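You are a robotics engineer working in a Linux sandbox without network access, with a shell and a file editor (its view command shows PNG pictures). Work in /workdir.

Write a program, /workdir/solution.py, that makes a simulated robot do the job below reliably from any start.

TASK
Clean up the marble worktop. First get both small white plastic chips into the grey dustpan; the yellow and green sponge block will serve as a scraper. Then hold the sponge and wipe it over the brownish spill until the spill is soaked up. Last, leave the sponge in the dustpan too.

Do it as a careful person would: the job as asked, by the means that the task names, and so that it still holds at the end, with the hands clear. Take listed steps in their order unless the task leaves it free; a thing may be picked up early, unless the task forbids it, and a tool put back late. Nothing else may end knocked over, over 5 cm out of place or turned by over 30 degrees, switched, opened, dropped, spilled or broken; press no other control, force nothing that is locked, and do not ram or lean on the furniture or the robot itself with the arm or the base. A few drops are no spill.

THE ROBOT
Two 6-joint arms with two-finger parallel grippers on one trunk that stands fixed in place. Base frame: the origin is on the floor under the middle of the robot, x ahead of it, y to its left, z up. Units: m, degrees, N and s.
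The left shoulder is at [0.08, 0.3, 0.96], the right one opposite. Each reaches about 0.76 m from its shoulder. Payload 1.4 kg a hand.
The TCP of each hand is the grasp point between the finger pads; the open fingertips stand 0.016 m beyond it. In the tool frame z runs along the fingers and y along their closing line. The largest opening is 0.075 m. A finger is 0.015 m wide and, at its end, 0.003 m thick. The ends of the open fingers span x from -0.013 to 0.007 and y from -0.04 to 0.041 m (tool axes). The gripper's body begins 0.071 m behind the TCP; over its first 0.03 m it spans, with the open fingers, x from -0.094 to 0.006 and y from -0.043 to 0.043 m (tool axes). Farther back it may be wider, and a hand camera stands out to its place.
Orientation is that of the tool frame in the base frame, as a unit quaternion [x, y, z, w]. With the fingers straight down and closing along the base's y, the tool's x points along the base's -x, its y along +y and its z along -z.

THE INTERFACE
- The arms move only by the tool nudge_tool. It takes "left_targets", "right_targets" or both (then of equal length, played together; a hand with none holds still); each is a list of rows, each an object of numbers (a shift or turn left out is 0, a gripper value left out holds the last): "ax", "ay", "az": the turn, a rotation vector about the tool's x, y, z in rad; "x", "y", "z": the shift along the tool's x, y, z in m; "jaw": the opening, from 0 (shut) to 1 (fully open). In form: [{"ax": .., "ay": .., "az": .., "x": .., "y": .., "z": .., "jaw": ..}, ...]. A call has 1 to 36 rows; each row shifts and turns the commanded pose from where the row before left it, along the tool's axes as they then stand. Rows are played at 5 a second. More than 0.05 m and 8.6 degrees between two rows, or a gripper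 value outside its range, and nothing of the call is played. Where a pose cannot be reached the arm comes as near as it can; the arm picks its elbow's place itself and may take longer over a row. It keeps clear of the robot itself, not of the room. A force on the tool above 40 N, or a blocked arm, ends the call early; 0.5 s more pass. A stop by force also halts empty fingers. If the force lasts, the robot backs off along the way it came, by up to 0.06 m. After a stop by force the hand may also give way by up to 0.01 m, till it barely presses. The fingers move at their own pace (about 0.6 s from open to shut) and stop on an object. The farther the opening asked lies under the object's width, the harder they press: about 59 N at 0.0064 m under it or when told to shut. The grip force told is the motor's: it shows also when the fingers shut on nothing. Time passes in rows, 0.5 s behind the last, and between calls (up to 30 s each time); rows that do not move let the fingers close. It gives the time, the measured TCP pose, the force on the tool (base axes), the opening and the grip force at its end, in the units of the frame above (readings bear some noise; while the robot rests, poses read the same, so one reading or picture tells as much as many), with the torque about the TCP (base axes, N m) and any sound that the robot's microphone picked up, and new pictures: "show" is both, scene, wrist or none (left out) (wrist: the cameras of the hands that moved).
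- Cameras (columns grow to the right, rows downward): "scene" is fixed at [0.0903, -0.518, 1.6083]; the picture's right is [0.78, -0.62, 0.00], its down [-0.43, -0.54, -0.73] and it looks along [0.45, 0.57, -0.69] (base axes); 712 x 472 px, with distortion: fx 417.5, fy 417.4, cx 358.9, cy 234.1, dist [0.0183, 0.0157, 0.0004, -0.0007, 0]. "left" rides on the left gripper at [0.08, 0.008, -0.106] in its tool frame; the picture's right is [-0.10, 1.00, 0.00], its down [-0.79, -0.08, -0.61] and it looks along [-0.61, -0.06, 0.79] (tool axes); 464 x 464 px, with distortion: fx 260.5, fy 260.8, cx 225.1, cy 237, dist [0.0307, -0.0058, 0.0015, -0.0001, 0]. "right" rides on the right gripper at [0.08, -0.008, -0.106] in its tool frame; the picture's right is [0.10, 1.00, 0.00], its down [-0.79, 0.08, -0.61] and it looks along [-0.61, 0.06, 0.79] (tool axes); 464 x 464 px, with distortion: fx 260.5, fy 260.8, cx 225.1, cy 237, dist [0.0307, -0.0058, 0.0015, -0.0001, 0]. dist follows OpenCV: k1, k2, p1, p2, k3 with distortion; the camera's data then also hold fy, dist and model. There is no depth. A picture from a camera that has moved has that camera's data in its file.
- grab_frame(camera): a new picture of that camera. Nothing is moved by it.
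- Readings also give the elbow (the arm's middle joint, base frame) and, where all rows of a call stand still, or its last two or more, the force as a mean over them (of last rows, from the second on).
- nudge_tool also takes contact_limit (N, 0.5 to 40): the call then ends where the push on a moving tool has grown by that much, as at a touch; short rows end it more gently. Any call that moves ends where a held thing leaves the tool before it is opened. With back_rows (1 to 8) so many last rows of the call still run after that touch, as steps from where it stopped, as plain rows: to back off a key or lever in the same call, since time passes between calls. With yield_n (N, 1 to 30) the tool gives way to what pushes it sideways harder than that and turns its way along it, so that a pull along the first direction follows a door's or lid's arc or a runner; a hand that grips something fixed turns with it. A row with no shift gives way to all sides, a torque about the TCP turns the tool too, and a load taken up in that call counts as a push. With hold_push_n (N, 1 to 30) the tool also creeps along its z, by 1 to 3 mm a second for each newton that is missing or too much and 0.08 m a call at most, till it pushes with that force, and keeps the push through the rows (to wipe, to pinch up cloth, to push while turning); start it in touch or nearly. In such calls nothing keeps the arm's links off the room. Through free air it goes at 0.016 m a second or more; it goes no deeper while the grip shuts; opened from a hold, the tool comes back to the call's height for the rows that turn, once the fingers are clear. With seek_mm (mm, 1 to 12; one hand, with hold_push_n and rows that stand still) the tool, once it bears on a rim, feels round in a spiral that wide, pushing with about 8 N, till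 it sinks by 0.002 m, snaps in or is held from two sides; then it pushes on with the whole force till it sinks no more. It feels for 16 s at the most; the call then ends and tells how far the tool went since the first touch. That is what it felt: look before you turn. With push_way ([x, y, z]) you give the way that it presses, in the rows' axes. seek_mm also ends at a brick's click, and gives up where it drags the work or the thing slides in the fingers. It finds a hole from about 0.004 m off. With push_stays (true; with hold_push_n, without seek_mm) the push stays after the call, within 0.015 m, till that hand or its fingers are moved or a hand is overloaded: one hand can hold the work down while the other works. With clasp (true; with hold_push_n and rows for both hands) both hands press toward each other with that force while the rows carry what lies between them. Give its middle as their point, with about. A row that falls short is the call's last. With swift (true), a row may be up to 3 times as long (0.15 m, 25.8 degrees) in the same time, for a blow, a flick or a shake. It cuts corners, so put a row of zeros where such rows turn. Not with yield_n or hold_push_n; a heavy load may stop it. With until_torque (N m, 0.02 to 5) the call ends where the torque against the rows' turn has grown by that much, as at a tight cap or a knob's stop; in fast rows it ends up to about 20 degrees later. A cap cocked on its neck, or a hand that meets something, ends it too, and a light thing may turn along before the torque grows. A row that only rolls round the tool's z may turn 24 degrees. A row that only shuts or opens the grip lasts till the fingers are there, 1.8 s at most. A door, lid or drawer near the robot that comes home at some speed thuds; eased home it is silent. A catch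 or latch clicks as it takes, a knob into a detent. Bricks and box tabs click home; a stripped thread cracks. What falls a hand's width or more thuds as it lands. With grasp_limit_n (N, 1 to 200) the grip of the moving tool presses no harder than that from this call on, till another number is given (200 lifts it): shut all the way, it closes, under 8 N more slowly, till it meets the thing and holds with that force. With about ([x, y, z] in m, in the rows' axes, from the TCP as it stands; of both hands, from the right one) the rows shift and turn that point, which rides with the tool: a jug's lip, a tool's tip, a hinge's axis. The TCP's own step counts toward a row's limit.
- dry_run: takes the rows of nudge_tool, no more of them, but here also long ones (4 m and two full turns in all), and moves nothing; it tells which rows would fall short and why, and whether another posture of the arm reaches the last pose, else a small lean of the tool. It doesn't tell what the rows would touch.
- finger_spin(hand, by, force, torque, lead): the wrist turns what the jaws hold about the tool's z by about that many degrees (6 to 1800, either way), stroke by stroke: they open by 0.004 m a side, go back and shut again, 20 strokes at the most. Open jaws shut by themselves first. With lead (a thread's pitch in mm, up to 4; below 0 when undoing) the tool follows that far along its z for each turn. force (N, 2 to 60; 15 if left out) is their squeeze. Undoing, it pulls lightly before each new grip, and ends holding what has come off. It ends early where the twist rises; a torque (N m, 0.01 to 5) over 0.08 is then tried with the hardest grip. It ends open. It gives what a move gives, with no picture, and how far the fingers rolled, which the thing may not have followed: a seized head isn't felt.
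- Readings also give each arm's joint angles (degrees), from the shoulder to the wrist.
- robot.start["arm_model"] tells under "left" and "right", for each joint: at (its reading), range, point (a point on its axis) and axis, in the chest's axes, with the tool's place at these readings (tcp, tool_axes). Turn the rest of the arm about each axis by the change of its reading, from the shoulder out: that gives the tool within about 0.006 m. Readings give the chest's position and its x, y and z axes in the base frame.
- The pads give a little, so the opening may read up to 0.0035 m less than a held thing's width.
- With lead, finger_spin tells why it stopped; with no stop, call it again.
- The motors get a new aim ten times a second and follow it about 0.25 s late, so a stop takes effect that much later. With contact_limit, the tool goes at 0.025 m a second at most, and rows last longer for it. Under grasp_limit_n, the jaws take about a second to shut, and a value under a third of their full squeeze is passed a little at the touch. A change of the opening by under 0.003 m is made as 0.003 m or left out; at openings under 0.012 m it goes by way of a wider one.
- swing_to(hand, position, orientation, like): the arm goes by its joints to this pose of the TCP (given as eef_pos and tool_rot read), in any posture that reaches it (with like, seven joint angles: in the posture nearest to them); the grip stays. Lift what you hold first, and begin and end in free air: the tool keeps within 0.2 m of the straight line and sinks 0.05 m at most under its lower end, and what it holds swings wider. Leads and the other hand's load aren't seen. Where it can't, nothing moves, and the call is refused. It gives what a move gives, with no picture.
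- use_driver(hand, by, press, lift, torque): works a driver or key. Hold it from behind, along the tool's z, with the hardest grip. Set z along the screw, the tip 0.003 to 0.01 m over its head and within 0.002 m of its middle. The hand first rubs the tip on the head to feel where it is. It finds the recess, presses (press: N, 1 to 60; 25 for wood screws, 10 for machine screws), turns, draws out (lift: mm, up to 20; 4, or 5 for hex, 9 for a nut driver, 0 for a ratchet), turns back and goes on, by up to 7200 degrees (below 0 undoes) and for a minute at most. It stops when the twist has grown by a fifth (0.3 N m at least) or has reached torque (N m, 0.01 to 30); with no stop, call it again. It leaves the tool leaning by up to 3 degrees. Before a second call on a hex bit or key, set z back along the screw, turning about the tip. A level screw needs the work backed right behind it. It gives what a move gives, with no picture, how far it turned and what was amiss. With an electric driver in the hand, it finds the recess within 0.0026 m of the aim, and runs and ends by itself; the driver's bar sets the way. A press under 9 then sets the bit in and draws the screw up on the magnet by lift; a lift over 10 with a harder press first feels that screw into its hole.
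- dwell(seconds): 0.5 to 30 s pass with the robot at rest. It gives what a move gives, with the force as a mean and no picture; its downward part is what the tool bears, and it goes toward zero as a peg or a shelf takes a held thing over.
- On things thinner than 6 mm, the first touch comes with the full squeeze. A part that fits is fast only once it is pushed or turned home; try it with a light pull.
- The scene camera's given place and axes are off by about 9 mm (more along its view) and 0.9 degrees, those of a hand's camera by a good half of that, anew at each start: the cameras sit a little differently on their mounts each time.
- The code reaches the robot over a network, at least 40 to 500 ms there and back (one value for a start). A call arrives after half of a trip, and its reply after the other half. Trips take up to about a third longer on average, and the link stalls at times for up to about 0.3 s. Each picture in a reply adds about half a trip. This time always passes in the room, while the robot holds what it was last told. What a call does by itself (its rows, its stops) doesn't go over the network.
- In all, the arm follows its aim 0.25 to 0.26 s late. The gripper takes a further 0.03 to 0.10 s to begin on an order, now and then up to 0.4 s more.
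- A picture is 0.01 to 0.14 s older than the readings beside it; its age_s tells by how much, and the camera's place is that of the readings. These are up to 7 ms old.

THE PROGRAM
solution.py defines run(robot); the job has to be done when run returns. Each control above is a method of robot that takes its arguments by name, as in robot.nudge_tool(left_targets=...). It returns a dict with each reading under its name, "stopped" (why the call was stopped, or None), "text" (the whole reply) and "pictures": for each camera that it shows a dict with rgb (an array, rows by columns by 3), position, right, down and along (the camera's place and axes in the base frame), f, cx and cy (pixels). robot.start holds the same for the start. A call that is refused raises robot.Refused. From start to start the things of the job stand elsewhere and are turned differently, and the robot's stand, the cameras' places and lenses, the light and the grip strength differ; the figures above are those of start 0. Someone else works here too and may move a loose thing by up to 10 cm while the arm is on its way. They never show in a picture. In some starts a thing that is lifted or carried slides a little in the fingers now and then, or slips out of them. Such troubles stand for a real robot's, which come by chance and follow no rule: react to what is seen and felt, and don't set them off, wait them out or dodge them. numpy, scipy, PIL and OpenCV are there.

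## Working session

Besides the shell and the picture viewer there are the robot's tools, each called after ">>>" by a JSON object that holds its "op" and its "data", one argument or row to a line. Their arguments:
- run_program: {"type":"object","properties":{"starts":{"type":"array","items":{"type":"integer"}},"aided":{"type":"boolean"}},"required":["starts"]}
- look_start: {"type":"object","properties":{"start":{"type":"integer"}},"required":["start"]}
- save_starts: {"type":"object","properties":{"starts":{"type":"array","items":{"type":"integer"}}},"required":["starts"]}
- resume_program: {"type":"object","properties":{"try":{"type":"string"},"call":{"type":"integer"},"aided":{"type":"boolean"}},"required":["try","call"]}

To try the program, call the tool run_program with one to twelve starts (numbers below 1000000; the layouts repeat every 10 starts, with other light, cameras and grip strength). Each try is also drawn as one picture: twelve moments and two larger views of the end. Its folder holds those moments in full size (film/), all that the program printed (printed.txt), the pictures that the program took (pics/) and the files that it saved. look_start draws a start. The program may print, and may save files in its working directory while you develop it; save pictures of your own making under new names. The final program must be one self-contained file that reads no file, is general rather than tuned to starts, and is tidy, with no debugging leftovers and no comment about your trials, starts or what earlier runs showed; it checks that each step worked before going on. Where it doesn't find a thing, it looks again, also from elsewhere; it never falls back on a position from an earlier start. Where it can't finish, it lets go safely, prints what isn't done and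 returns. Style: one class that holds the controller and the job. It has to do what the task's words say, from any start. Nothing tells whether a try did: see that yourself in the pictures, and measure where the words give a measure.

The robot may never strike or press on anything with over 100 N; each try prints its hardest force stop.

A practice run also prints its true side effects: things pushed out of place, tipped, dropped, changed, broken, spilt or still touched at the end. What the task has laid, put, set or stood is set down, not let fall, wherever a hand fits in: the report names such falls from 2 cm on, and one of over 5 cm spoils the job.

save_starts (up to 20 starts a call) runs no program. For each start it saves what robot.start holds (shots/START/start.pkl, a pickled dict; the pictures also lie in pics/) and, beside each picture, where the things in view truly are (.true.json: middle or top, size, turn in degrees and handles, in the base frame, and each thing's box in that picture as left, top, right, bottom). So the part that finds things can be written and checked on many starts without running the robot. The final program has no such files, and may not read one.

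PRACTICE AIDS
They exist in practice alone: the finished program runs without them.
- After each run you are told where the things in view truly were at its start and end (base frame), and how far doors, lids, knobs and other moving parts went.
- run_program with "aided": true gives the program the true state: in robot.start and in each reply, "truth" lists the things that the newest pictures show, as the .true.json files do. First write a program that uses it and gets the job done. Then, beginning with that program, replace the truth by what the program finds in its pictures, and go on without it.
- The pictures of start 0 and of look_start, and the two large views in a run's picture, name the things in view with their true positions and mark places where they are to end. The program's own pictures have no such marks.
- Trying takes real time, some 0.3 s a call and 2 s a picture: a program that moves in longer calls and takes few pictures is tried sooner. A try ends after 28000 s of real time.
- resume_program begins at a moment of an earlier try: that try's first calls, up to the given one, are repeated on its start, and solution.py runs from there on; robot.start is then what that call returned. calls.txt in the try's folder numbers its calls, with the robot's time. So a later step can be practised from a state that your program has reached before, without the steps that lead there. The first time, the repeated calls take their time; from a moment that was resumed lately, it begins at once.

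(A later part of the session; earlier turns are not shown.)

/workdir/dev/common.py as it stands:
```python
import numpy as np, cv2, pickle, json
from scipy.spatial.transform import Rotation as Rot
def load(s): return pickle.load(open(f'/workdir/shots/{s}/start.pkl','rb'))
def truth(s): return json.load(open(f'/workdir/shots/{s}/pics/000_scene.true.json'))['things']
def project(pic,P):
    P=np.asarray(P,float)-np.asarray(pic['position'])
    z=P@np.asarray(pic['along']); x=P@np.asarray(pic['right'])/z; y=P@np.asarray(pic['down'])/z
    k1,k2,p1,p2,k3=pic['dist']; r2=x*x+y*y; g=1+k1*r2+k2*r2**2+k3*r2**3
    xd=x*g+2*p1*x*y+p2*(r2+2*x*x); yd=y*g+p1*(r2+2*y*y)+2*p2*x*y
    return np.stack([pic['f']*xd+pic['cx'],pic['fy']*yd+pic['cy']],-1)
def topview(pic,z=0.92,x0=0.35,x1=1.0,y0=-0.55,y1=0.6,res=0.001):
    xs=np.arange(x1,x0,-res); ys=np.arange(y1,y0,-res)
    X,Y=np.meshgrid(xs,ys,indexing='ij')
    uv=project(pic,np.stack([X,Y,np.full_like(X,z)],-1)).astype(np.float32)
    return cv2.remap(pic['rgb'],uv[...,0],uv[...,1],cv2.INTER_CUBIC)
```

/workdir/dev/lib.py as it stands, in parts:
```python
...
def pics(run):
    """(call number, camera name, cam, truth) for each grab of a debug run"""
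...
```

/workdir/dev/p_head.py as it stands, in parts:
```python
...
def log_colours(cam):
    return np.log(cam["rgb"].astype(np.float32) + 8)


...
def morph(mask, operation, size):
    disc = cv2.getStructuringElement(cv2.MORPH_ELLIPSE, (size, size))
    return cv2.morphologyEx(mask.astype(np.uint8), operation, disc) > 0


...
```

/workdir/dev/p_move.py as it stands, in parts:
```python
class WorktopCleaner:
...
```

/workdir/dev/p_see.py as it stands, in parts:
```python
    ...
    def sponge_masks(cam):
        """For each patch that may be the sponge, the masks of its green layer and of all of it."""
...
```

>>> {"op": "run_program", "data": {
  "starts": [72,73,74,75,76,77,80,82,83,85,108,109],
  "aided": true
}}

```text
start 72: the program ran to its end; ended at 507 s after 340 calls; force stops 0; side effects: none; picture: runs/044_start72/film.png
truly, at the start (base frame, m): corner block middle [0.584, -0.17, 0.928], turned 69.0 degrees; dustpan middle [0.628, -0.01, 0.952], turned -180.0 degrees; corner block middle [0.619, -0.295, 0.928], turned -41.0 degrees; sponge middle [0.587, 0.327, 0.936]; work glove middle [0.746, 0.373, 0.929]
truly, at the end (base frame, m): corner block middle [0.574, -0.007, 0.932], turned -79.0 degrees; dustpan middle [0.626, -0.018, 0.952], turned -180.0 degrees; corner block middle [0.534, 0.043, 0.932], turned -85.0 degrees; sponge middle [0.542, -0.064, 0.941]
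truly, parts that move: worktop drill direction switch slides from -4 (shut) to 4 (open) mm: 4 at the start, 4 to 4 on the way, 4 at the end; worktop drill trigger slides from 0 (shut) to 7 (open) mm: -0 at the start, -0 to -0 on the way, -0 at the end
undone 0 {'take_sponge': 5, 'lay_sponge': 5, 'scrape_once': 2, 'lift_pan_along': 4, 'wipe ': 2, 'holds_sponge -> False': 0, 'locate_sponge': 1, 'nudge_sponge': 0} !! 2 []

start 73: the program ran to its end; ended at 511 s after 346 calls; force stops 0; side effects: none; picture: runs/044_start73/film.png
truly, at the start (base frame, m): corner block middle [0.553, -0.315, 0.928], turned 73.0 degrees; dustpan middle [0.628, -0.01, 0.952], turned -180.0 degrees; corner block middle [0.624, -0.283, 0.928], turned 111.0 degrees; sponge middle [0.502, 0.409, 0.936]; work glove middle [0.746, 0.373, 0.929]
truly, at the end (base frame, m): corner block middle [0.594, -0.04, 0.932], turned -20.0 degrees; dustpan middle [0.632, -0.015, 0.952], turned -178.0 degrees; corner block middle [0.569, -0.024, 0.932], turned 76.0 degrees; sponge middle [0.6, 0.04, 0.94]
truly, parts that move: worktop drill trigger slides from 0 (shut) to 7 (open) mm: -0 at the start, -0 to -0 on the way, -0 at the end; worktop drill direction switch slides from -4 (shut) to 4 (open) mm: 4 at the start, 4 to 4 on the way, 4 at the end
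undone 0 {'take_sponge': 5, 'lay_sponge': 5, 'scrape_once': 2, 'lift_pan_along': 4, 'wipe ': 2, 'holds_sponge -> False': 0, 'locate_sponge': 1, 'nudge_sponge': 0} !! 6 []

start 74: the program ran to its end; ended at 547 s after 353 calls; force stops 0; side effects: none; picture: runs/044_start74/film.png
truly, at the start (base frame, m): corner block middle [0.48, -0.227, 0.928], turned -73.0 degrees; dustpan middle [0.628, -0.01, 0.952], turned -180.0 degrees; corner block middle [0.595, -0.157, 0.928], turned 168.0 degrees; sponge middle [0.565, 0.408, 0.936]; work glove middle [0.746, 0.373, 0.929]
truly, at the end (base frame, m): corner block middle [0.57, 0.007, 0.932], turned -79.0 degrees; dustpan middle [0.624, -0.021, 0.952], turned 179.0 degrees; corner block middle [0.561, 0.042, 0.932], turned 106.0 degrees; sponge middle [0.53, -0.033, 0.942]
truly, parts that move: worktop drill direction switch slides from -4 (shut) to 4 (open) mm: 4 at the start, 4 to 4 on the way, 4 at the end; worktop drill trigger slides from 0 (shut) to 7 (open) mm: -0 at the start, -0 to -0 on the way, -0 at the end; top near drawer runner slides from 0 (shut) to 400 (open) mm: 0 at the start, 0 to 0 on the way, 0 at the end
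undone 0 {'take_sponge': 5, 'lay_sponge': 5, 'scrape_once': 2, 'lift_pan_along': 4, 'wipe ': 2, 'holds_sponge -> False': 0, 'locate_sponge': 1, 'nudge_sponge': 0} !! 2 []

start 75: the program ran to its end; ended at 508 s after 332 calls; force stops 0; side effects: none; picture: runs/044_start75/film.png
truly, at the start (base frame, m): corner block middle [0.661, -0.21, 0.928], turned -22.0 degrees; dustpan middle [0.628, -0.01, 0.952], turned -180.0 degrees; corner block middle [0.644, -0.325, 0.928], turned -76.0 degrees; sponge middle [0.496, 0.407, 0.936]
truly, at the end (base frame, m): corner block middle [0.572, 0.009, 0.932], turned 14.0 degrees; dustpan middle [0.617, -0.011, 0.952], turned -179.0 degrees; corner block middle [0.593, 0.038, 0.932], turned -128.0 degrees; sponge middle [0.527, -0.042, 0.942]
truly, parts that move: worktop drill trigger slides from 0 (shut) to 7 (open) mm: -0 at the start, -0 to -0 on the way, -0 at the end; worktop drill direction switch slides from -4 (shut) to 4 (open) mm: 4 at the start, 4 to 4 on the way, 4 at the end
undone 0 {'take_sponge': 5, 'lay_sponge': 5, 'scrape_once': 2, 'lift_pan_along': 4, 'wipe ': 2, 'holds_sponge -> False': 0, 'locate_sponge': 1, 'nudge_sponge': 0} !! 6 []

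start 76: the program ran to its end; ended at 561 s after 334 calls; force stops 0; side effects: none; picture: runs/044_start76/film.png
truly, at the start (base frame, m): corner block middle [0.658, -0.285, 0.928], turned -128.0 degrees; dustpan middle [0.628, -0.01, 0.952], turned -180.0 degrees; corner block middle [0.463, -0.243, 0.928], turned -43.0 degrees; sponge middle [0.576, 0.402, 0.936]; work glove middle [0.746, 0.373, 0.929]
truly, at the end (base frame, m): corner block middle [0.583, 0.012, 0.932], turned 101.0 degrees; dustpan middle [0.62, -0.011, 0.952], turned 177.0 degrees; corner block middle [0.566, 0.006, 0.932], turned -81.0 degrees; sponge middle [0.534, -0.042, 0.941]
truly, parts that move: worktop drill direction switch slides from -4 (shut) to 4 (open) mm: 4 at the start, 4 to 4 on the way, 4 at the end; worktop drill trigger slides from 0 (shut) to 7 (open) mm: -0 at the start, -0 to -0 on the way, -0 at the end; top near drawer runner slides from 0 (shut) to 400 (open) mm: 0 at the start, 0 to 0 on the way, 0 at the end
undone 0 {'take_sponge': 5, 'lay_sponge': 5, 'scrape_once': 2, 'lift_pan_along': 4, 'wipe ': 2, 'holds_sponge -> False': 0, 'locate_sponge': 1, 'nudge_sponge': 0} !! 0 []

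start 77: the program ran to its end; ended at 537 s after 358 calls; force stops 0; side effects: none; picture: runs/044_start77/film.png
truly, at the start (base frame, m): corner block middle [0.47, -0.252, 0.928], turned -84.0 degrees; dustpan middle [0.628, -0.01, 0.952], turned -180.0 degrees; corner block middle [0.532, -0.324, 0.928], turned -94.0 degrees; sponge middle [0.561, 0.324, 0.936]; work glove middle [0.746, 0.373, 0.929]
truly, at the end (base frame, m): corner block middle [0.571, -0.017, 0.932], turned -90.0 degrees; dustpan middle [0.627, -0.022, 0.952], turned 180.0 degrees; corner block middle [0.573, 0.023, 0.932], turned -89.0 degrees; sponge middle [0.541, -0.06, 0.941]
truly, parts that move: worktop drill trigger slides from 0 (shut) to 7 (open) mm: -0 at the start, -0 to -0 on the way, -0 at the end; worktop drill direction switch slides from -4 (shut) to 4 (open) mm: 4 at the start, 4 to 4 on the way, 4 at the end; top near drawer runner slides from 0 (shut) to 400 (open) mm: 0 at the start, 0 to 0 on the way, 0 at the end
undone 0 {'take_sponge': 5, 'lay_sponge': 5, 'scrape_once': 2, 'lift_pan_along': 6, 'wipe ': 2, 'holds_sponge -> False': 0, 'locate_sponge': 1, 'nudge_sponge': 0} !! 3 []

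start 80: the program ran to its end; ended at 548 s after 334 calls; force stops 0; side effects: none; picture: runs/044_start80/film.png
truly, at the start (base frame, m): corner block middle [0.648, -0.13, 0.928], turned 149.0 degrees; dustpan middle [0.628, 0.04, 0.952], turned -180.0 degrees; corner block middle [0.648, -0.298, 0.928], turned 171.0 degrees; sponge middle [0.528, 0.438, 0.936]; top near drawer runner middle [0.705, -0.356, 0.818], slid to 0.0 (shut 0.0, open 0.4)
truly, at the end (base frame, m): corner block middle [0.564, 0.071, 0.932], turned 81.0 degrees; dustpan middle [0.628, 0.017, 0.952], turned -179.0 degrees; corner block middle [0.58, 0.036, 0.932], turned 97.0 degrees; sponge middle [0.542, -0.026, 0.942]
truly, parts that move: top near drawer runner slides from 0 (shut) to 400 (open) mm: 0 at the start, 0 to 0 on the way, 0 at the end; worktop drill trigger slides from 0 (shut) to 7 (open) mm: -0 at the start, -0 to -0 on the way, -0 at the end; worktop drill direction switch slides from -4 (shut) to 4 (open) mm: 4 at the start, 4 to 4 on the way, 4 at the end
undone 0 {'take_sponge': 5, 'lay_sponge': 5, 'scrape_once': 2, 'lift_pan_along': 4, 'wipe ': 2, 'holds_sponge -> False': 0, 'locate_sponge': 1, 'nudge_sponge': 0} !! 2 []

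start 82: the program ran to its end; ended at 625 s after 341 calls; force stops 0; side effects: none; picture: runs/044_start82/film.png
truly, at the start (base frame, m): corner block middle [0.584, -0.17, 0.928], turned 69.0 degrees; dustpan middle [0.628, -0.01, 0.952], turned -180.0 degrees; corner block middle [0.619, -0.295, 0.928], turned -41.0 degrees; sponge middle [0.587, 0.327, 0.936]; work glove middle [0.746, 0.373, 0.929]
truly, at the end (base frame, m): corner block middle [0.568, 0.014, 0.932], turned 100.0 degrees; dustpan middle [0.622, -0.016, 0.952], turned 179.0 degrees; corner block middle [0.577, -0.046, 0.932], turned -65.0 degrees; sponge middle [0.531, -0.077, 0.942]
truly, parts that move: worktop drill trigger slides from 0 (shut) to 7 (open) mm: -0 at the start, -0 to -0 on the way, -0 at the end; worktop drill direction switch slides from -4 (shut) to 4 (open) mm: 4 at the start, 4 to 4 on the way, 4 at the end
undone 0 {'take_sponge': 5, 'lay_sponge': 5, 'scrape_once': 2, 'lift_pan_along': 4, 'wipe ': 2, 'holds_sponge -> False': 0, 'locate_sponge': 1, 'nudge_sponge': 0} !! 2 []

start 83: the program ran to its end; ended at 558 s after 341 calls; force stops 0; side effects: none; picture: runs/044_start83/film.png
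truly, at the start (base frame, m): corner block middle [0.553, -0.315, 0.928], turned 73.0 degrees; dustpan middle [0.628, -0.01, 0.952], turned -180.0 degrees; corner block middle [0.624, -0.283, 0.928], turned 111.0 degrees; sponge middle [0.502, 0.409, 0.936]; work glove middle [0.746, 0.373, 0.929]
truly, at the end (base frame, m): corner block middle [0.589, -0.021, 0.932], turned -87.0 degrees; dustpan middle [0.634, -0.02, 0.952], turned -177.0 degrees; corner block middle [0.572, -0.016, 0.932], turned 89.0 degrees; sponge middle [0.569, 0.038, 0.94]
truly, parts that move: worktop drill trigger slides from 0 (shut) to 7 (open) mm: -0 at the start, -0 to -0 on the way, -0 at the end; worktop drill direction switch slides from -4 (shut) to 4 (open) mm: 4 at the start, 4 to 4 on the way, 4 at the end
undone 0 {'take_sponge': 5, 'lay_sponge': 5, 'scrape_once': 2, 'lift_pan_along': 4, 'wipe ': 2, 'holds_sponge -> False': 0, 'locate_sponge': 1, 'nudge_sponge': 0} !! 3 []

start 85: the program ran to its end; ended at 492 s after 328 calls; force stops 0; side effects: none; picture: runs/044_start85/film.png
truly, at the start (base frame, m): corner block middle [0.661, -0.21, 0.928], turned -22.0 degrees; dustpan middle [0.628, -0.01, 0.952], turned -180.0 degrees; corner block middle [0.644, -0.325, 0.928], turned -76.0 degrees; sponge middle [0.496, 0.407, 0.936]
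truly, at the end (base frame, m): corner block middle [0.556, 0.016, 0.932], turned -59.0 degrees; dustpan middle [0.616, -0.014, 0.952], turned -179.0 degrees; corner block middle [0.581, -0.011, 0.932], turned -104.0 degrees; sponge middle [0.526, -0.067, 0.942]
truly, parts that move: worktop drill trigger slides from 0 (shut) to 7 (open) mm: -0 at the start, -0 to -0 on the way, -0 at the end; worktop drill direction switch slides from -4 (shut) to 4 (open) mm: 4 at the start, 4 to 4 on the way, 4 at the end
undone 0 {'take_sponge': 5, 'lay_sponge': 5, 'scrape_once': 2, 'lift_pan_along': 4, 'wipe ': 2, 'holds_sponge -> False': 0, 'locate_sponge': 1, 'nudge_sponge': 0} !! 2 []

start 108: the program ran to its end; ended at 269 s after 176 calls; force stops 0; side effects: dustpan was pushed out of place; picture: runs/044_start108/film.png
truly, at the start (base frame, m): corner block middle [0.52, -0.132, 0.928], turned 75.0 degrees; dustpan middle [0.628, 0.04, 0.952], turned -180.0 degrees; corner block middle [0.544, -0.175, 0.928], turned 11.0 degrees; sponge middle [0.496, 0.41, 0.936]; top near drawer runner middle [0.705, -0.356, 0.818], slid to 0.0 (shut 0.0, open 0.4)
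truly, at the end (base frame, m): corner block middle [0.52, -0.132, 0.928], turned 75.0 degrees; dustpan middle [0.545, 0.154, 0.952], turned -92.0 degrees; corner block middle [0.544, -0.175, 0.928], turned 11.0 degrees; sponge middle [0.492, -0.073, 0.936]
truly, parts that move: top near drawer runner slides from 0 (shut) to 400 (open) mm: 0 at the start, 0 to 0 on the way, 0 at the end; worktop drill trigger slides from 0 (shut) to 7 (open) mm: -0 at the start, -0 to -0 on the way, -0 at the end; worktop drill direction switch slides from -4 (shut) to 4 (open) mm: 4 at the start, 4 to 4 on the way, 4 at the end
undone 3 {'take_sponge': 3, 'lay_sponge': 2, 'scrape_once': 0, 'lift_pan_along': 2, 'wipe ': 0, 'holds_sponge -> False': 0, 'locate_sponge': 0, 'nudge_sponge': 0} !! 0 ["Stopped: the hand can't get over the sponge.", 'Not done: scrape the chips into the dustpan and put it back; wipe up the spill; leave the sponge in the dustpan.']

start 109: the program ran to its end; ended at 491 s after 315 calls; force stops 0; side effects: none; picture: runs/044_start109/film.png
truly, at the start (base frame, m): corner block middle [0.597, -0.217, 0.928], turned -141.0 degrees; dustpan middle [0.628, -0.06, 0.952], turned -180.0 degrees; corner block middle [0.63, -0.27, 0.928], turned -66.0 degrees; sponge middle [0.526, 0.254, 0.936]; work glove middle [0.746, 0.323, 0.929]
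truly, at the end (base frame, m): corner block middle [0.574, -0.111, 0.932], turned 111.0 degrees; dustpan middle [0.628, -0.07, 0.952], turned 178.0 degrees; corner block middle [0.566, -0.076, 0.932], turned -92.0 degrees; sponge middle [0.555, -0.013, 0.94]
truly, parts that move: worktop drill direction switch slides from -4 (shut) to 4 (open) mm: 4 at the start, 4 to 4 on the way, 4 at the end; worktop drill trigger slides from 0 (shut) to 7 (open) mm: -0 at the start, -0 to -0 on the way, -0 at the end; middle near drawer runner slides from 0 (shut) to 400 (open) mm: 0 at the start, 0 to 0 on the way, 0 at the end
undone 0 {'take_sponge': 5, 'lay_sponge': 5, 'scrape_once': 1, 'lift_pan_along': 4, 'wipe ': 2, 'holds_sponge -> False': 0, 'locate_sponge': 1, 'nudge_sponge': 0} !! 3 []
```

```bash
cd /workdir/dev && cat s.sh; wc -l ../runs/044_start108/dbg.txt; tail -n 75 ../runs/044_start108/dbg.txt | cut -c1-230
```

```text
#!/bin/bash
# s.sh RUN FROM TO : compact log
awk -v a="$2" -v b="$3" '{ if (match($0,/\[[0-9]+[] ]/) && RSTART<8) n=substr($0,RSTART+1,RLENGTH-2)+0 } n>=a && n<=b' /workdir/runs/$1/dbg.txt | grep -v "holds_sponge -> True" | sed -E 's/ rot \[[^]]*\]//; s/ True at//; s/  +/ /g; s/\[ /[/g; s/ \]/]/g; s/TRUE/T/' | cut -c1-150
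205 ../runs/044_start108/dbg.txt
   [110] jaws -> 0.0373  
   [111] l True at [0.509 0.445 0.963] err [ -3.  -2. -17.] rot [ 0.2  2.1 -0.2] F [-1.1, 0.4, -1.3] w 0.0371
       TRUE sponge [0.516, 0.449, 0.951]   0.97
   [112] holds_sponge -> True 6.5 
 [113] l True at [0.51  0.445 1.027] err [1. 0. 3.] rot [ 0.  -0.3 -0. ] F [-1.1, -0.5, -3.2] w 0.0371
 [114] l True at [ 0.46  -0.05   1.031] err [-2.  0.  8.] rot [ 0.4 -0.2  0.2] F [-7.6, 10.9, -7.1] w 0.0371
 [115] l True at [ 0.482 -0.07   0.976] err [-3. -0.  2.] rot [-0.1 -0.1  0. ] F [-5.2, 6.4, -2.4] w 0.0371
     TRUE sponge [0.489, -0.075, 0.96]   0.979
 [116] holds_sponge -> True 7.0 
 [117] l True at [ 0.487 -0.071  0.954] err [ 2. -1. -3.] rot [-0.2 -0.2 -0.2] F [3.8, -5.4, 3.5] w 0.0373
 [118] l True at [ 0.487 -0.071  0.951] err [ 2. -2.  7.] rot [ 0.2 -0.7 -0.6] F [2.6, -5.8, 4.6] w 0.0373
 [118 178s] let_go left
  [119] jaws -> 0.0751  
  [120] l True at [ 0.477 -0.061  0.979] err [  1.   1. -16.] rot [-0.9  1.1  0.9] F [6.6, -9.0, 3.3] w 0.0751
  [121] l True at [ 0.476 -0.06   0.993] err [ 0.  2. -2.] rot [-0.2  0.3  0.2] F [6.4, -7.5, 2.9] w 0.0751
      TRUE sponge [0.492, -0.073, 0.936]   0.952
  [122] sight_sponge -> {at=[ 0.496 -0.069  0.92 ], yaw=-3.698, lean=[0.007 0.008], standing=False, whole=True, misfit=0.00181, doubt=0.001995}  
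[123] l True at [ 0.466 -0.05   1.022] err [ 1.  0. -3.] rot [0.1 0.1 0.2] F [1.0, -0.5, -3.0] w 0.0751
[124] l True at [0.163 0.529 1.025] err [-2.  3. -0.] rot [ 0.5  0.2 -0.5] F [2.6, 4.2, 4.0] w 0.0751
[124 190s] align_scene_camera right
 [125] sponge_in -> {at=[ 0.498 -0.082  0.92 ], yaw=-4.624, lean=[0. 0.], standing=False, whole=True, misfit=0.003336, doubt=0.00314}  
 [126] r True at [ 0.484 -0.083  1.024] err [-2. -2. -1.] rot [0.2 0.4 0.1] F [-8.1, -6.0, -5.1] w 0.0751
 [127] r True at [ 0.49  -0.081  0.996] err [ 3.  0. -4.] rot [0.  0.2 0.2] F [6.2, 5.4, 3.6] w 0.0751
 [128] r True at [ 0.487 -0.082  0.991] err [ 0. -0. -4.] rot [ 0.6  0.4 -0.2] F [2.9, 1.4, 0.5] w 0.0751
 [129] sight_sponge -> {at=[ 0.501 -0.076  0.91 ], yaw=-4.104, lean=[-0.041 -0.062], standing=False, whole=True, misfit=0.01732, doubt=0.01742}  
 [130] r True at [ 0.485 -0.082  1.035] err [-2.  0. 10.] rot [-0.7 -1.2  0.4] F [-8.1, -5.9, -4.9] w 0.0751
 [131] r True at [ 0.168 -0.53   1.027] err [ 2. -4.  2.] rot [ 0.6 -0.7 -0. ] F [0.7, -2.5, 0.4] w 0.0751
 [132] sponge_in -> {at=[ 0.498 -0.082  0.92 ], yaw=-4.644, lean=[0. 0.], standing=False, whole=True, misfit=0.003185, doubt=0.002998}  
 [133] find_edge -> [-0.01   0.449]  
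[134] find_pan -> [ 0.55   0.092 89.5  ]  
[135 203s] take_sponge right ((42, 0.012), (45, 0.012), (45, 0.026), (45, 0.037))
 [136] r True at [ 0.483 -0.072  1.03 ] err [-6.  3.  5.] rot [-0.9  0.3  0.2] F [-8.3, -6.5, -5.1] w 0.0751
 [137] r True at [ 0.49  -0.072  1.005] err [1. 3. 5.] rot [-0.4 -0.5  0.5] F [-4.2, -2.2, 0.9] w 0.0751
 [138] r True at [ 0.488 -0.074  0.993] err [-1.  1. -2.] rot [ 0.1  0.1 -0.4] F [1.7, 1.2, 1.6] w 0.0751
 [139] sight_sponge -> {at=[ 0.516 -0.078  0.87 ], yaw=85.92, lean=[-0.018  0.181], standing=False, whole=True, misfit=0.02131, doubt=0.02348}  
 [140] r True at [ 0.49  -0.073  1.023] err [ 1.  1. -2.] rot [-0.2 -0.4  0.2] F [-1.3, -1.0, -0.3] w 0.0751
 [141] r True at [ 0.488 -0.105  1.026] err [-0. -3.  1.] rot [0.3 0.6 0.1] F [0.1, 1.3, 0.9] w 0.0751
 [142] r True at [ 0.515 -0.094  1.   ] err [-0. -4. -0.] rot [0.2 0.6 0.2] F [-10.2, -2.5, -4.9] w 0.0751
 [143] r True at [ 0.518 -0.09   0.99 ] err [ 3.  0. -5.] rot [-0.6 -0.2  0.1] F [4.7, 0.0, 1.5] w 0.0751
 [144] sight_sponge -> {at=[ 0.49  -0.066  0.917], yaw=175.1, lean=[ 0.043 -0.023], standing=False, whole=True, misfit=0.02049, doubt=0.01994}  
 [145] r True at [ 0.507 -0.094  1.006] err [ 2.  2. -6.] rot [-0.2  0.2  0.3] F [8.3, 1.5, 1.9] w 0.0751
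 [146] r True at [ 0.476 -0.065  1.027] err [-2. -0.  2.] rot [-0.5  0.4 -0.1] F [5.5, 3.0, 2.6] w 0.0751
 [147] r True at [ 0.478 -0.065  1.   ] err [-0.  0.  0.] rot [ 0.   0.1 -0.2] F [3.1, 0.7, 1.7] w 0.0751
 [148] r True at [ 0.478 -0.065  0.995] err [-0.  0.  0.] rot [ 0.1  0.2 -0.3] F [3.8, 2.1, 1.6] w 0.0751
 [149] sight_sponge -> {at=[ 0.525 -0.08   0.868], yaw=84.88, lean=[-0.012  0.119], standing=False, whole=True, misfit=0.02293, doubt=0.02479}  
 [150] r True at [ 0.477 -0.066  1.023] err [-1. -1. -2.] rot [-0.1 -0.6  0.5] F [-2.3, -2.5, -3.1] w 0.0751
 [151] r True at [ 0.495 -0.104  1.034] err [-2.  0.  9.] rot [ 0.7 -0.1 -0.1] F [-9.9, 0.1, -5.5] w 0.0751
 [152] r True at [ 0.524 -0.093  1.002] err [-0. -1.  2.] rot [ 0.3  0.  -0.1] F [-11.4, -2.7, -4.6] w 0.0751
 [153] r True at [ 0.526 -0.092  0.992] err [ 2. -0. -3.] rot [-0.2  0.2  0.1] F [4.7, 0.3, 2.3] w 0.0751
 [154] sight_sponge -> {at=[ 0.49  -0.067  0.916], yaw=-5.373, lean=[ 0.017 -0.02 ], standing=False, whole=True, misfit=0.01902, doubt=0.01836}  
 [155] r True at [ 0.498 -0.103  1.008] err [-1.  1. -7.] rot [-0.5  0.4  0.4] F [11.4, 1.6, 4.2] w 0.0751
 [156] r True at [ 0.479 -0.066  1.025] err [ 1. -0. -0.] rot [-0.5  0.1  0.1] F [5.7, 3.7, 3.4] w 0.0751
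 [157] r True at [ 0.477 -0.066  1.   ] err [-0. -1. -0.] rot [-0.1  0.3 -0.1] F [6.0, 4.0, 2.8] w 0.0751
 [158] r True at [ 0.478 -0.065  0.997] err [-0.  0.  1.] rot [-0.2  0.2 -0. ] F [4.1, 2.3, 1.6] w 0.0751
 [159] sight_sponge -> {at=[ 0.519 -0.082  0.867], yaw=85.95, lean=[-0.032  0.176], standing=False, whole=True, misfit=0.02055, doubt=0.02319}  
 [160] r True at [ 0.477 -0.066  1.026] err [-0. -0.  1.] rot [-0.1 -0.7  0.4] F [4.2, 2.1, 2.1] w 0.0751
 [161] r True at [ 0.49  -0.104  1.031] err [-0.  2.  6.] rot [ 0.9  0.3 -0.3] F [-0.1, -0.2, 0.7] w 0.0751
 [162] r True at [ 0.517 -0.094  1.   ] err [-0. -0. -0.] rot [ 0.1  0.3 -0. ] F [-14.8, -2.4, -6.2] w 0.0751
 [163] r True at [ 0.519 -0.092  0.997] err [1. 1. 1.] rot [-0.2 -0.1 -0.2] F [7.3, 1.7, 3.9] w 0.0751
 [164] sight_sponge -> {at=[ 0.491 -0.069  0.916], yaw=175.1, lean=[ 0.017 -0.023], standing=False, whole=True, misfit=0.0186, doubt=0.01796}  
 [165] r True at [ 0.495 -0.105  1.016] err [ 3. -1. -9.] rot [-0.3  0.1  0.4] F [8.4, 1.2, 3.5] w 0.0751
 [166] r True at [ 0.476 -0.068  1.025] err [-4. -0.  0.] rot [-0.3  0.7 -0.1] F [5.5, 3.3, 4.0] w 0.0751
 [167] r True at [ 0.48  -0.068  0.999] err [ 0.  0. -1.] rot [ 0.1  0.3 -0.1] F [4.8, 3.1, 2.7] w 0.0751
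 [168] r True at [ 0.479 -0.068  0.996] err [0. 0. 1.] rot [-0.   0.2  0. ] F [4.2, 3.6, 1.6] w 0.0751
 [169] sight_sponge -> {at=[ 0.52  -0.081  0.867], yaw=86, lean=[-0.027  0.164], standing=False, whole=True, misfit=0.02114, doubt=0.02359}  
 [170] r True at [ 0.478 -0.069  1.025] err [-1. -1. -0.] rot [-0.1 -0.2  0.2] F [-1.6, -1.2, -3.3] w 0.0751
 [171] r True at [ 0.491 -0.104  1.034] err [-1.  0.  9.] rot [ 1.4  0.  -0.5] F [-10.1, -1.0, -5.0] w 0.0751
 [172] r True at [ 0.52  -0.095  0.999] err [ 1. -2. -1.] rot [-0.1  0.1 -0.1] F [-10.4, -1.9, -3.9] w 0.0751
 [173] r True at [ 0.52  -0.092  0.992] err [ 1.  0. -3.] rot [-0.4  0.1 -0. ] F [-1.6, -0.5, 0.1] w 0.0751
 [174] sight_sponge -> {at=[ 0.49  -0.066  0.916], yaw=174.5, lean=[ 0.036 -0.022], standing=False, whole=True, misfit=0.01987, doubt=0.01932}  
Stopped: the hand can't get over the sponge.
[175] r True at [ 0.492 -0.103  1.01 ] err [-1.  2. -4.] rot [-0.4 -0.1  0.7] F [8.5, 2.3, 4.3] w 0.0751
[176] r True at [ 0.166 -0.525  1.022] err [ 1.  1. -3.] rot [-1.1  0.3 -0.3] F [0.1, 0.7, -1.1] w 0.0751
Not done: scrape the chips into the dustpan and put it back; wipe up the spill; leave the sponge in the dustpan.
mounts {'left': array([ 0.002, -0.004, -0.007]), 'right': array([ 0.004,  0.001, -0.008])} leans {'left': array([ 0.131, -2.103,  0.004]), 'right': array([0., 0., 0.])} sinks {'left': np.float64(0.005558719176533944), 'right': 0.0
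```

View /workdir/runs/044_start108/film.png

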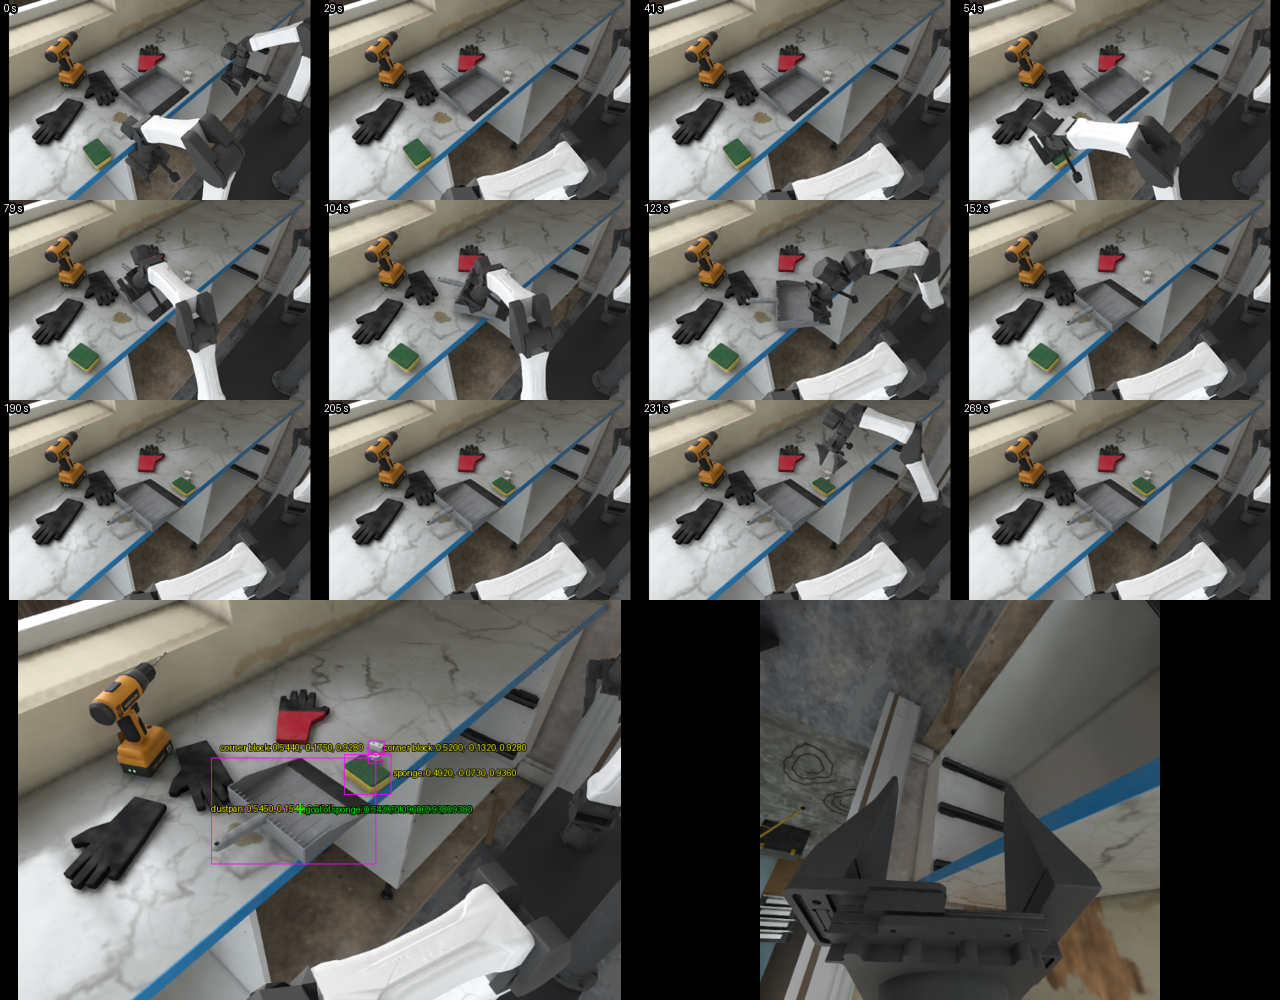

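```bash
cd /workdir/dev && ls ../runs/044_start108/pics | grep right | head -30; cat lib.py; cat debug.py | head -80
```

```text
000_right.json
000_right.png
019_right.json
019_right.png
021_right.json
021_right.png
154_right.json
154_right.png
165_right.json
165_right.png
171_right.json
171_right.png
176_right.json
176_right.png
182_right.json
182_right.png
187_right.json
187_right.png
193_right.json
193_right.png
198_right.json
198_right.png
204_right.json
204_right.png
import types,time,pickle,sys,os
D='/workdir/dev/'
exec(''.join(open(D+f).read()+'\n' for f in ('p_head.py','p_move.py','p_see.py','p_job.py') if os.path.exists(D+f)))
from common import load,truth
np.set_printoptions(precision=3,suppress=True,linewidth=200)
def make(s): return WorktopCleaner(types.SimpleNamespace(start=load(s)))
import glob,json
def pics(run):
    """(call number, camera name, cam, truth) for each grab of a debug run"""
    log=pickle.load(open(run+'/log.pkl','rb')); files=[f for f in sorted(glob.glob(run+'/pics/*.png'),key=lambda f:int(os.path.basename(f).split('_')[0])) if not os.path.basename(f).startswith('000')]
    st={}; out=[]; it=iter(files)
    for e in log:
        if e[0]=='move': st=e[4]
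        else: out.append((e[1],e[2],{**e[3],'rgb':cv2.imread(next(it))[...,::-1].copy()},e[4],st))
    return out


# ---------------- development hooks (not part of the final program)
import pickle, time, traceback, sys
PROBE = VERBOSE
np.set_printoptions(precision=3, suppress=True, linewidth=220)
def _short(v):
    if isinstance(v, dict): return '{cam}' if 'rgb' in v else '{' + ', '.join(f'{k}={_short(x)}' for k, x in v.items()) + '}'
    if callable(v): return ''
    if isinstance(v, np.ndarray): return str(np.round(v, 4)) if v.size < 7 else f'<{v.shape}>'
    if isinstance(v, (tuple, list)): return '(' + ', '.join(_short(x) for x in v[:4]) + ')'
    if isinstance(v, (float, np.floating)): return '%.4g' % v
    return str(v)
class _Proxy:
    def __init__(s, robot): s.r = robot; s.start = robot.start; s.Refused = robot.Refused; s.n = 0; s.t = 0; s.log = []; s.truth = None; s.depth = 0; s.last = {}; s.snaps = {}
    def nudge_tool(s, **k):
        o = s.r.nudge_tool(**k); s.n += 1; s.t = o['time']
        h = 'left' if 'left_targets' in k else 'right'
        s.log.append(('move', s.n, h, k, {a: b for a, b in o.items() if a != 'pictures'}))
        if o['stopped'] or 'reach' in o['text'] or 'sound' in o['text']: print(' ' * s.depth, '!!', s.n, o['stopped'], [l for l in o['text'].split('\n') if not l.startswith(('left_', 'right_', 'chest', 'time'))][:3])
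        return o
    def grab_frame(s, camera):
        o = s.r.grab_frame(camera=camera); s.n += 1
        if o.get('truth'):
            for i, t in enumerate(x for x in o['truth'] if x['name'] in ('dustpan', 'sponge', 'corner block')):
                if camera != 'scene' and t['name'] != 'sponge': continue
                txt = f"{t['name'][:6]} {t['centre']} {t.get('yaw', '')} {t.get('tilt', '')} {t.get('foot_top_z', t.get('top_z'))}"
                if t['name'] == 'dustpan': txt += ' C=' + str(np.array(t['centre']) + 0.0615 * heading(t['yaw']))
                if txt not in s.last: print(' ' * s.depth, '   TRUE', txt); s.last[txt] = 1
        s.log.append(('pic', s.n, camera, {a: b for a, b in o['pictures'][camera].items() if a != 'rgb'}, o.get('truth')))
        return o
def _wrap(name, mode):
    f = getattr(WorktopCleaner, name)
    def g(self, *a, **k):
        p = self.robot
        if mode == 'in': print(' ' * p.depth + f'[{p.n} {p.t:.0f}s] {name}', *map(_short, a)); p.depth += 1
        if mode == 'in': p.snaps.setdefault(p.n, pickle.dumps({k: v for k, v in self.__dict__.items() if k != 'robot'}) if name in ('scrape_once', 'wipe', 'move_pan') else None)
        t0 = time.process_time()
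        try: r = f(self, *a, **k)
        finally:
            if mode == 'in': p.depth -= 1
        if mode == 'out': print(' ' * p.depth + f'[{p.n}] {name} ->', _short(r), self.state[a[0] + '_grip_force'] if name == 'holds_sponge' else '', '%.1fs' % (time.process_time() - t0) if time.process_time() - t0 > 1 else '')
        if mode == 'move':
            pos, R = self.pose(a[0]); goal = a[1][-1]
            e = (pos - goal[0]) * 1000
            if PROBE and {sys._getframe(i).f_code.co_name for i in (1, 2)} & {'push_along', 'lift_pan_along'}: p.grab_frame('scene')
            print(' ' * p.depth + f'[{p.n}] {a[0][0]} {r} at', pos, 'err', e.round(0), 'rot', np.degrees(turn_between(goal[1], R)).round(1), 'F', self.state[a[0] + '_wrist_force'], 'w', self.state[a[0] + '_width'])
        return r
    setattr(WorktopCleaner, name, g)
for _n in 'align_hand_camera align_scene_camera take_sponge lay_sponge move_pan lift_pan_along scrape_once hold_pan wipe nudge_sponge grip_sponge lookout locate_sponge let_go'.split(): _wrap(_n, 'in')
for _n in 'jaws sight_sponge sponge_in chips_in handover_spot spot_in_pan find_pan find_edge holds_sponge spill_in'.split():
    if hasattr(WorktopCleaner, _n): _wrap(_n, 'out')
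_wrap('follow', 'move')
_press = WorktopCleaner.press
def _p(self, h, *a):
    _press(self, h, *a); print(' ' * self.robot.depth + f'[{self.robot.n}] {h[0]} press', self.pose(h)[0], 'F', self.state[h + '_wrist_force'], 'w', self.state[h + '_width'])
WorktopCleaner.press = _p
def run(robot):
    import io, contextlib
    p = _Proxy(robot); j = WorktopCleaner(p); buf = open('dbg.txt', 'w', buffering=1)
    with contextlib.redirect_stdout(buf):
        try: j.run()
        except Exception: traceback.print_exc(file=sys.stdout)
        print('mounts', j.mounts, 'leans', {h: np.degrees(v) for h, v in j.leans.items()}, 'sinks', j.sinks, 'scene', j.scene_error, 'edge', j.edge, 'disp', j.disparity)
    buf.close(); t = open('dbg.txt').read()
    print('undone', len(j.undone), {k: t.count('] ' + k) for k in ('take_sponge', 'lay_sponge', 'scrape_once', 'lift_pan_along', 'wipe ', 'holds_sponge -> False', 'locate_sponge', 'nudge_sponge')}, '!!', t.count('!!'), [l for l in t.split('\n') if l.startswith(('Stopped', 'Not done')) or 'Error' in l])
    pickle.dump(p.snaps, open('snaps.pkl', 'wb'))
    pickle.dump(p.log, open('log.pkl', 'wb'))
```

```bash
cd /workdir/dev && cat > a21.py <<'E'
from lib import *
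run='/workdir/runs/'+sys.argv[1]; calls=list(map(int,sys.argv[2:]))
tiles=[]
for n,name,cam,tr,st in pics(run):
    if n in calls:
        im=cam['rgb'].copy()
        for pad,whole in list(WorktopCleaner.sponge_masks(cam))[:3]:
            for m,c in ((whole,(255,0,255)),(pad,(255,0,0))):
                cs,_=cv2.findContours(m.astype(np.uint8),cv2.RETR_LIST,cv2.CHAIN_APPROX_NONE); cv2.drawContours(im,cs,-1,c,1)
        tiles.append(np.vstack([cam['rgb'][:464,:464],im[:464,:464]]))
cv2.imwrite('/tmp/v.png',np.hstack(tiles)[...,::-1])
E
python3 a21.py 044_start108 129 139 144
```

```text
(no output)
```

View /tmp/v.png

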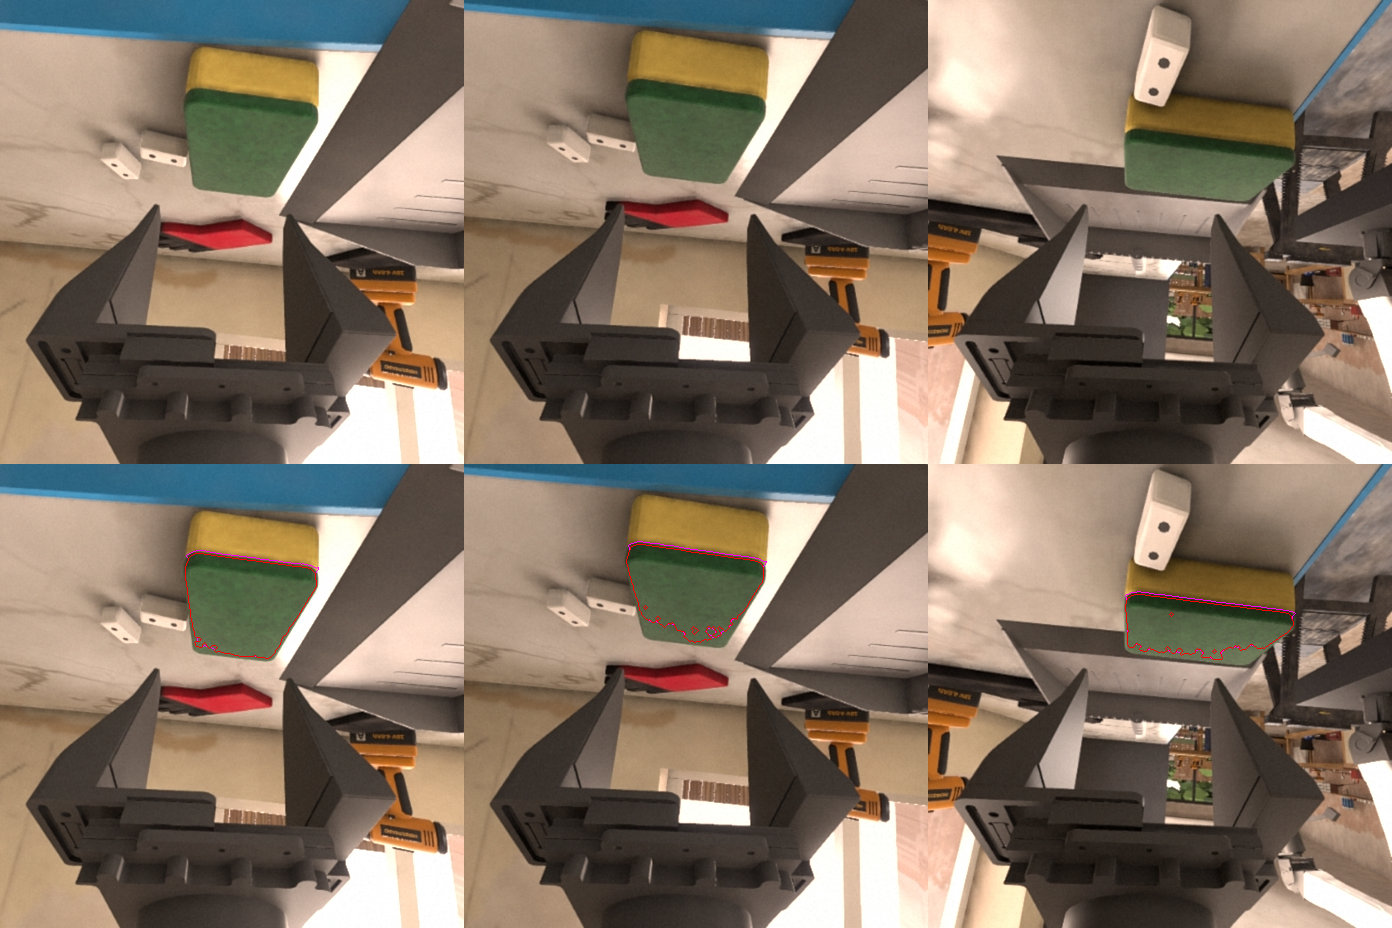

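```bash
cd /workdir/dev && cat > a22.py <<'E'
from lib import *
import re
from multiprocessing import Pool
runs={}
for d in sorted(glob.glob('/workdir/runs/0[2-4]*_start*')):
    s=int(re.search(r'start(\d+)',d).group(1))
    if os.path.exists(d+'/pics') and len(os.listdir(d+'/pics'))>60: runs[s]=d
def one(it):
    s,d=it; out=[]
    for name in ('left','right','scene'):
        fs=sorted(glob.glob(d+f'/pics/*_{name}.png'))[1:]
        for f in fs[::max(1,len(fs)//10)]:
            cam={'rgb':cv2.imread(f)[...,::-1].copy()}
            L=cv2.GaussianBlur(log_colours(cam),(0,0),0.7); r,g,b=np.moveaxis(L,-1,0)
            m=next(WorktopCleaner.sponge_masks(cam),None)
            if m is None or m[0].sum()<(2500 if name!='scene' else 300): continue
            pad=morph(m[0],cv2.MORPH_ERODE,5)
            tint=(r+g)/2-b
            y=morph((tint>0.55)&(r-g>-0.1)&(r-g<0.4)&morph(m[0],cv2.MORPH_DILATE,31 if name!='scene' else 13)&~m[0],cv2.MORPH_ERODE,3)
            C=np.stack([r-g,b-g],-1)
            neutral=(np.abs(C).max(2)<0.3)&(cam['rgb'].max(2)<245)&(cam['rgb'].min(2)>30)
            w=np.median(C[neutral],0)
            body=np.median(C[385:455,180:280].reshape(-1,2),0)
            out.append((s,name,f,*np.percentile(C[pad],90,axis=0),*(np.median(C[y],0) if y.sum()>15 else (np.nan,)*2),*w,*body))
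    return out
with Pool(8) as p: R=sum(p.map(one,runs.items()),[])
pickle.dump(R,open('/tmp/R.pkl','wb'))
print(len(runs),len(R))
for name in ('left','right','scene'):
    A=np.array([r[3:] for r in R if r[1]==name],float); A=A[np.isfinite(A).all(1)]
    print(name,len(A))
    for lab,X in (('raw',A[:,:4]),('-neutral',A[:,:4]-np.tile(A[:,4:6],2)),('-body',A[:,:4]-np.tile(A[:,6:8],2)),('refs',A[:,4:8])):
        print(' ',lab,'mean',X.mean(0),'sd',X.std(0),'p1',np.percentile(X,1,axis=0),'p99',np.percentile(X,99,axis=0))
E
nproc; time python3 a22.py
```

```text
2
70 2342
left 764
  raw mean [-0.208 -0.134  0.103 -0.626] sd [0.061 0.053 0.029 0.028] p1 [-0.361 -0.258  0.017 -0.687] p99 [-0.123 -0.031  0.163 -0.555]
  -neutral mean [-0.201 -0.139  0.109 -0.631] sd [0.055 0.043 0.01  0.011] p1 [-0.338 -0.245  0.086 -0.657] p99 [-0.126 -0.079  0.131 -0.598]
  -body mean [-0.196 -0.159  0.114 -0.651] sd [0.059 0.04  0.009 0.012] p1 [-0.344 -0.253  0.09  -0.675] p99 [-0.117 -0.098  0.134 -0.607]
  refs mean [-0.007  0.005 -0.011  0.024] sd [0.029 0.027 0.031 0.029] p1 [-0.101 -0.056 -0.11  -0.037] p99 [0.053 0.072 0.054 0.097]
right 833
  raw mean [-0.187 -0.135  0.103 -0.633] sd [0.052 0.05  0.035 0.033] p1 [-0.337 -0.305  0.017 -0.725] p99 [-0.121 -0.036  0.217 -0.559]
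  -neutral mean [-0.194 -0.122  0.096 -0.619] sd [0.043 0.04  0.008 0.019] p1 [-0.309 -0.219  0.081 -0.658] p99 [-0.149 -0.068  0.116 -0.583]
  -body mean [-0.182 -0.155  0.108 -0.652] sd [0.046 0.037 0.007 0.008] p1 [-0.305 -0.245  0.092 -0.672] p99 [-0.129 -0.099  0.126 -0.633]
  refs mean [ 0.008 -0.014 -0.004  0.019] sd [0.034 0.035 0.036 0.032] p1 [-0.084 -0.113 -0.099 -0.082] p99 [0.122 0.077 0.11  0.094]
scene 616
  raw mean [-0.371 -0.274  0.105 -0.611] sd [0.065 0.057 0.028 0.031] p1 [-0.477 -0.374  0.042 -0.689] p99 [-0.222 -0.151  0.172 -0.554]
  -neutral mean [-0.377 -0.27   0.099 -0.606] sd [0.06  0.048 0.016 0.027] p1 [-0.466 -0.332  0.025 -0.653] p99 [-0.26  -0.171  0.125 -0.532]
  -body mean [-0.406 -0.286  0.07  -0.622] sd [0.178 0.056 0.161 0.048] p1 [-1.35  -0.426 -0.833 -0.749] p99 [-0.22  -0.103  0.156 -0.501]
  refs mean [ 0.006 -0.004  0.035  0.012] sd [0.03  0.028 0.156 0.046] p1 [-0.061 -0.067 -0.054 -0.073] p99 [0.085 0.045 0.885 0.167]
real	1m8.558s
user	2m10.963s
sys	0m2.459s
```

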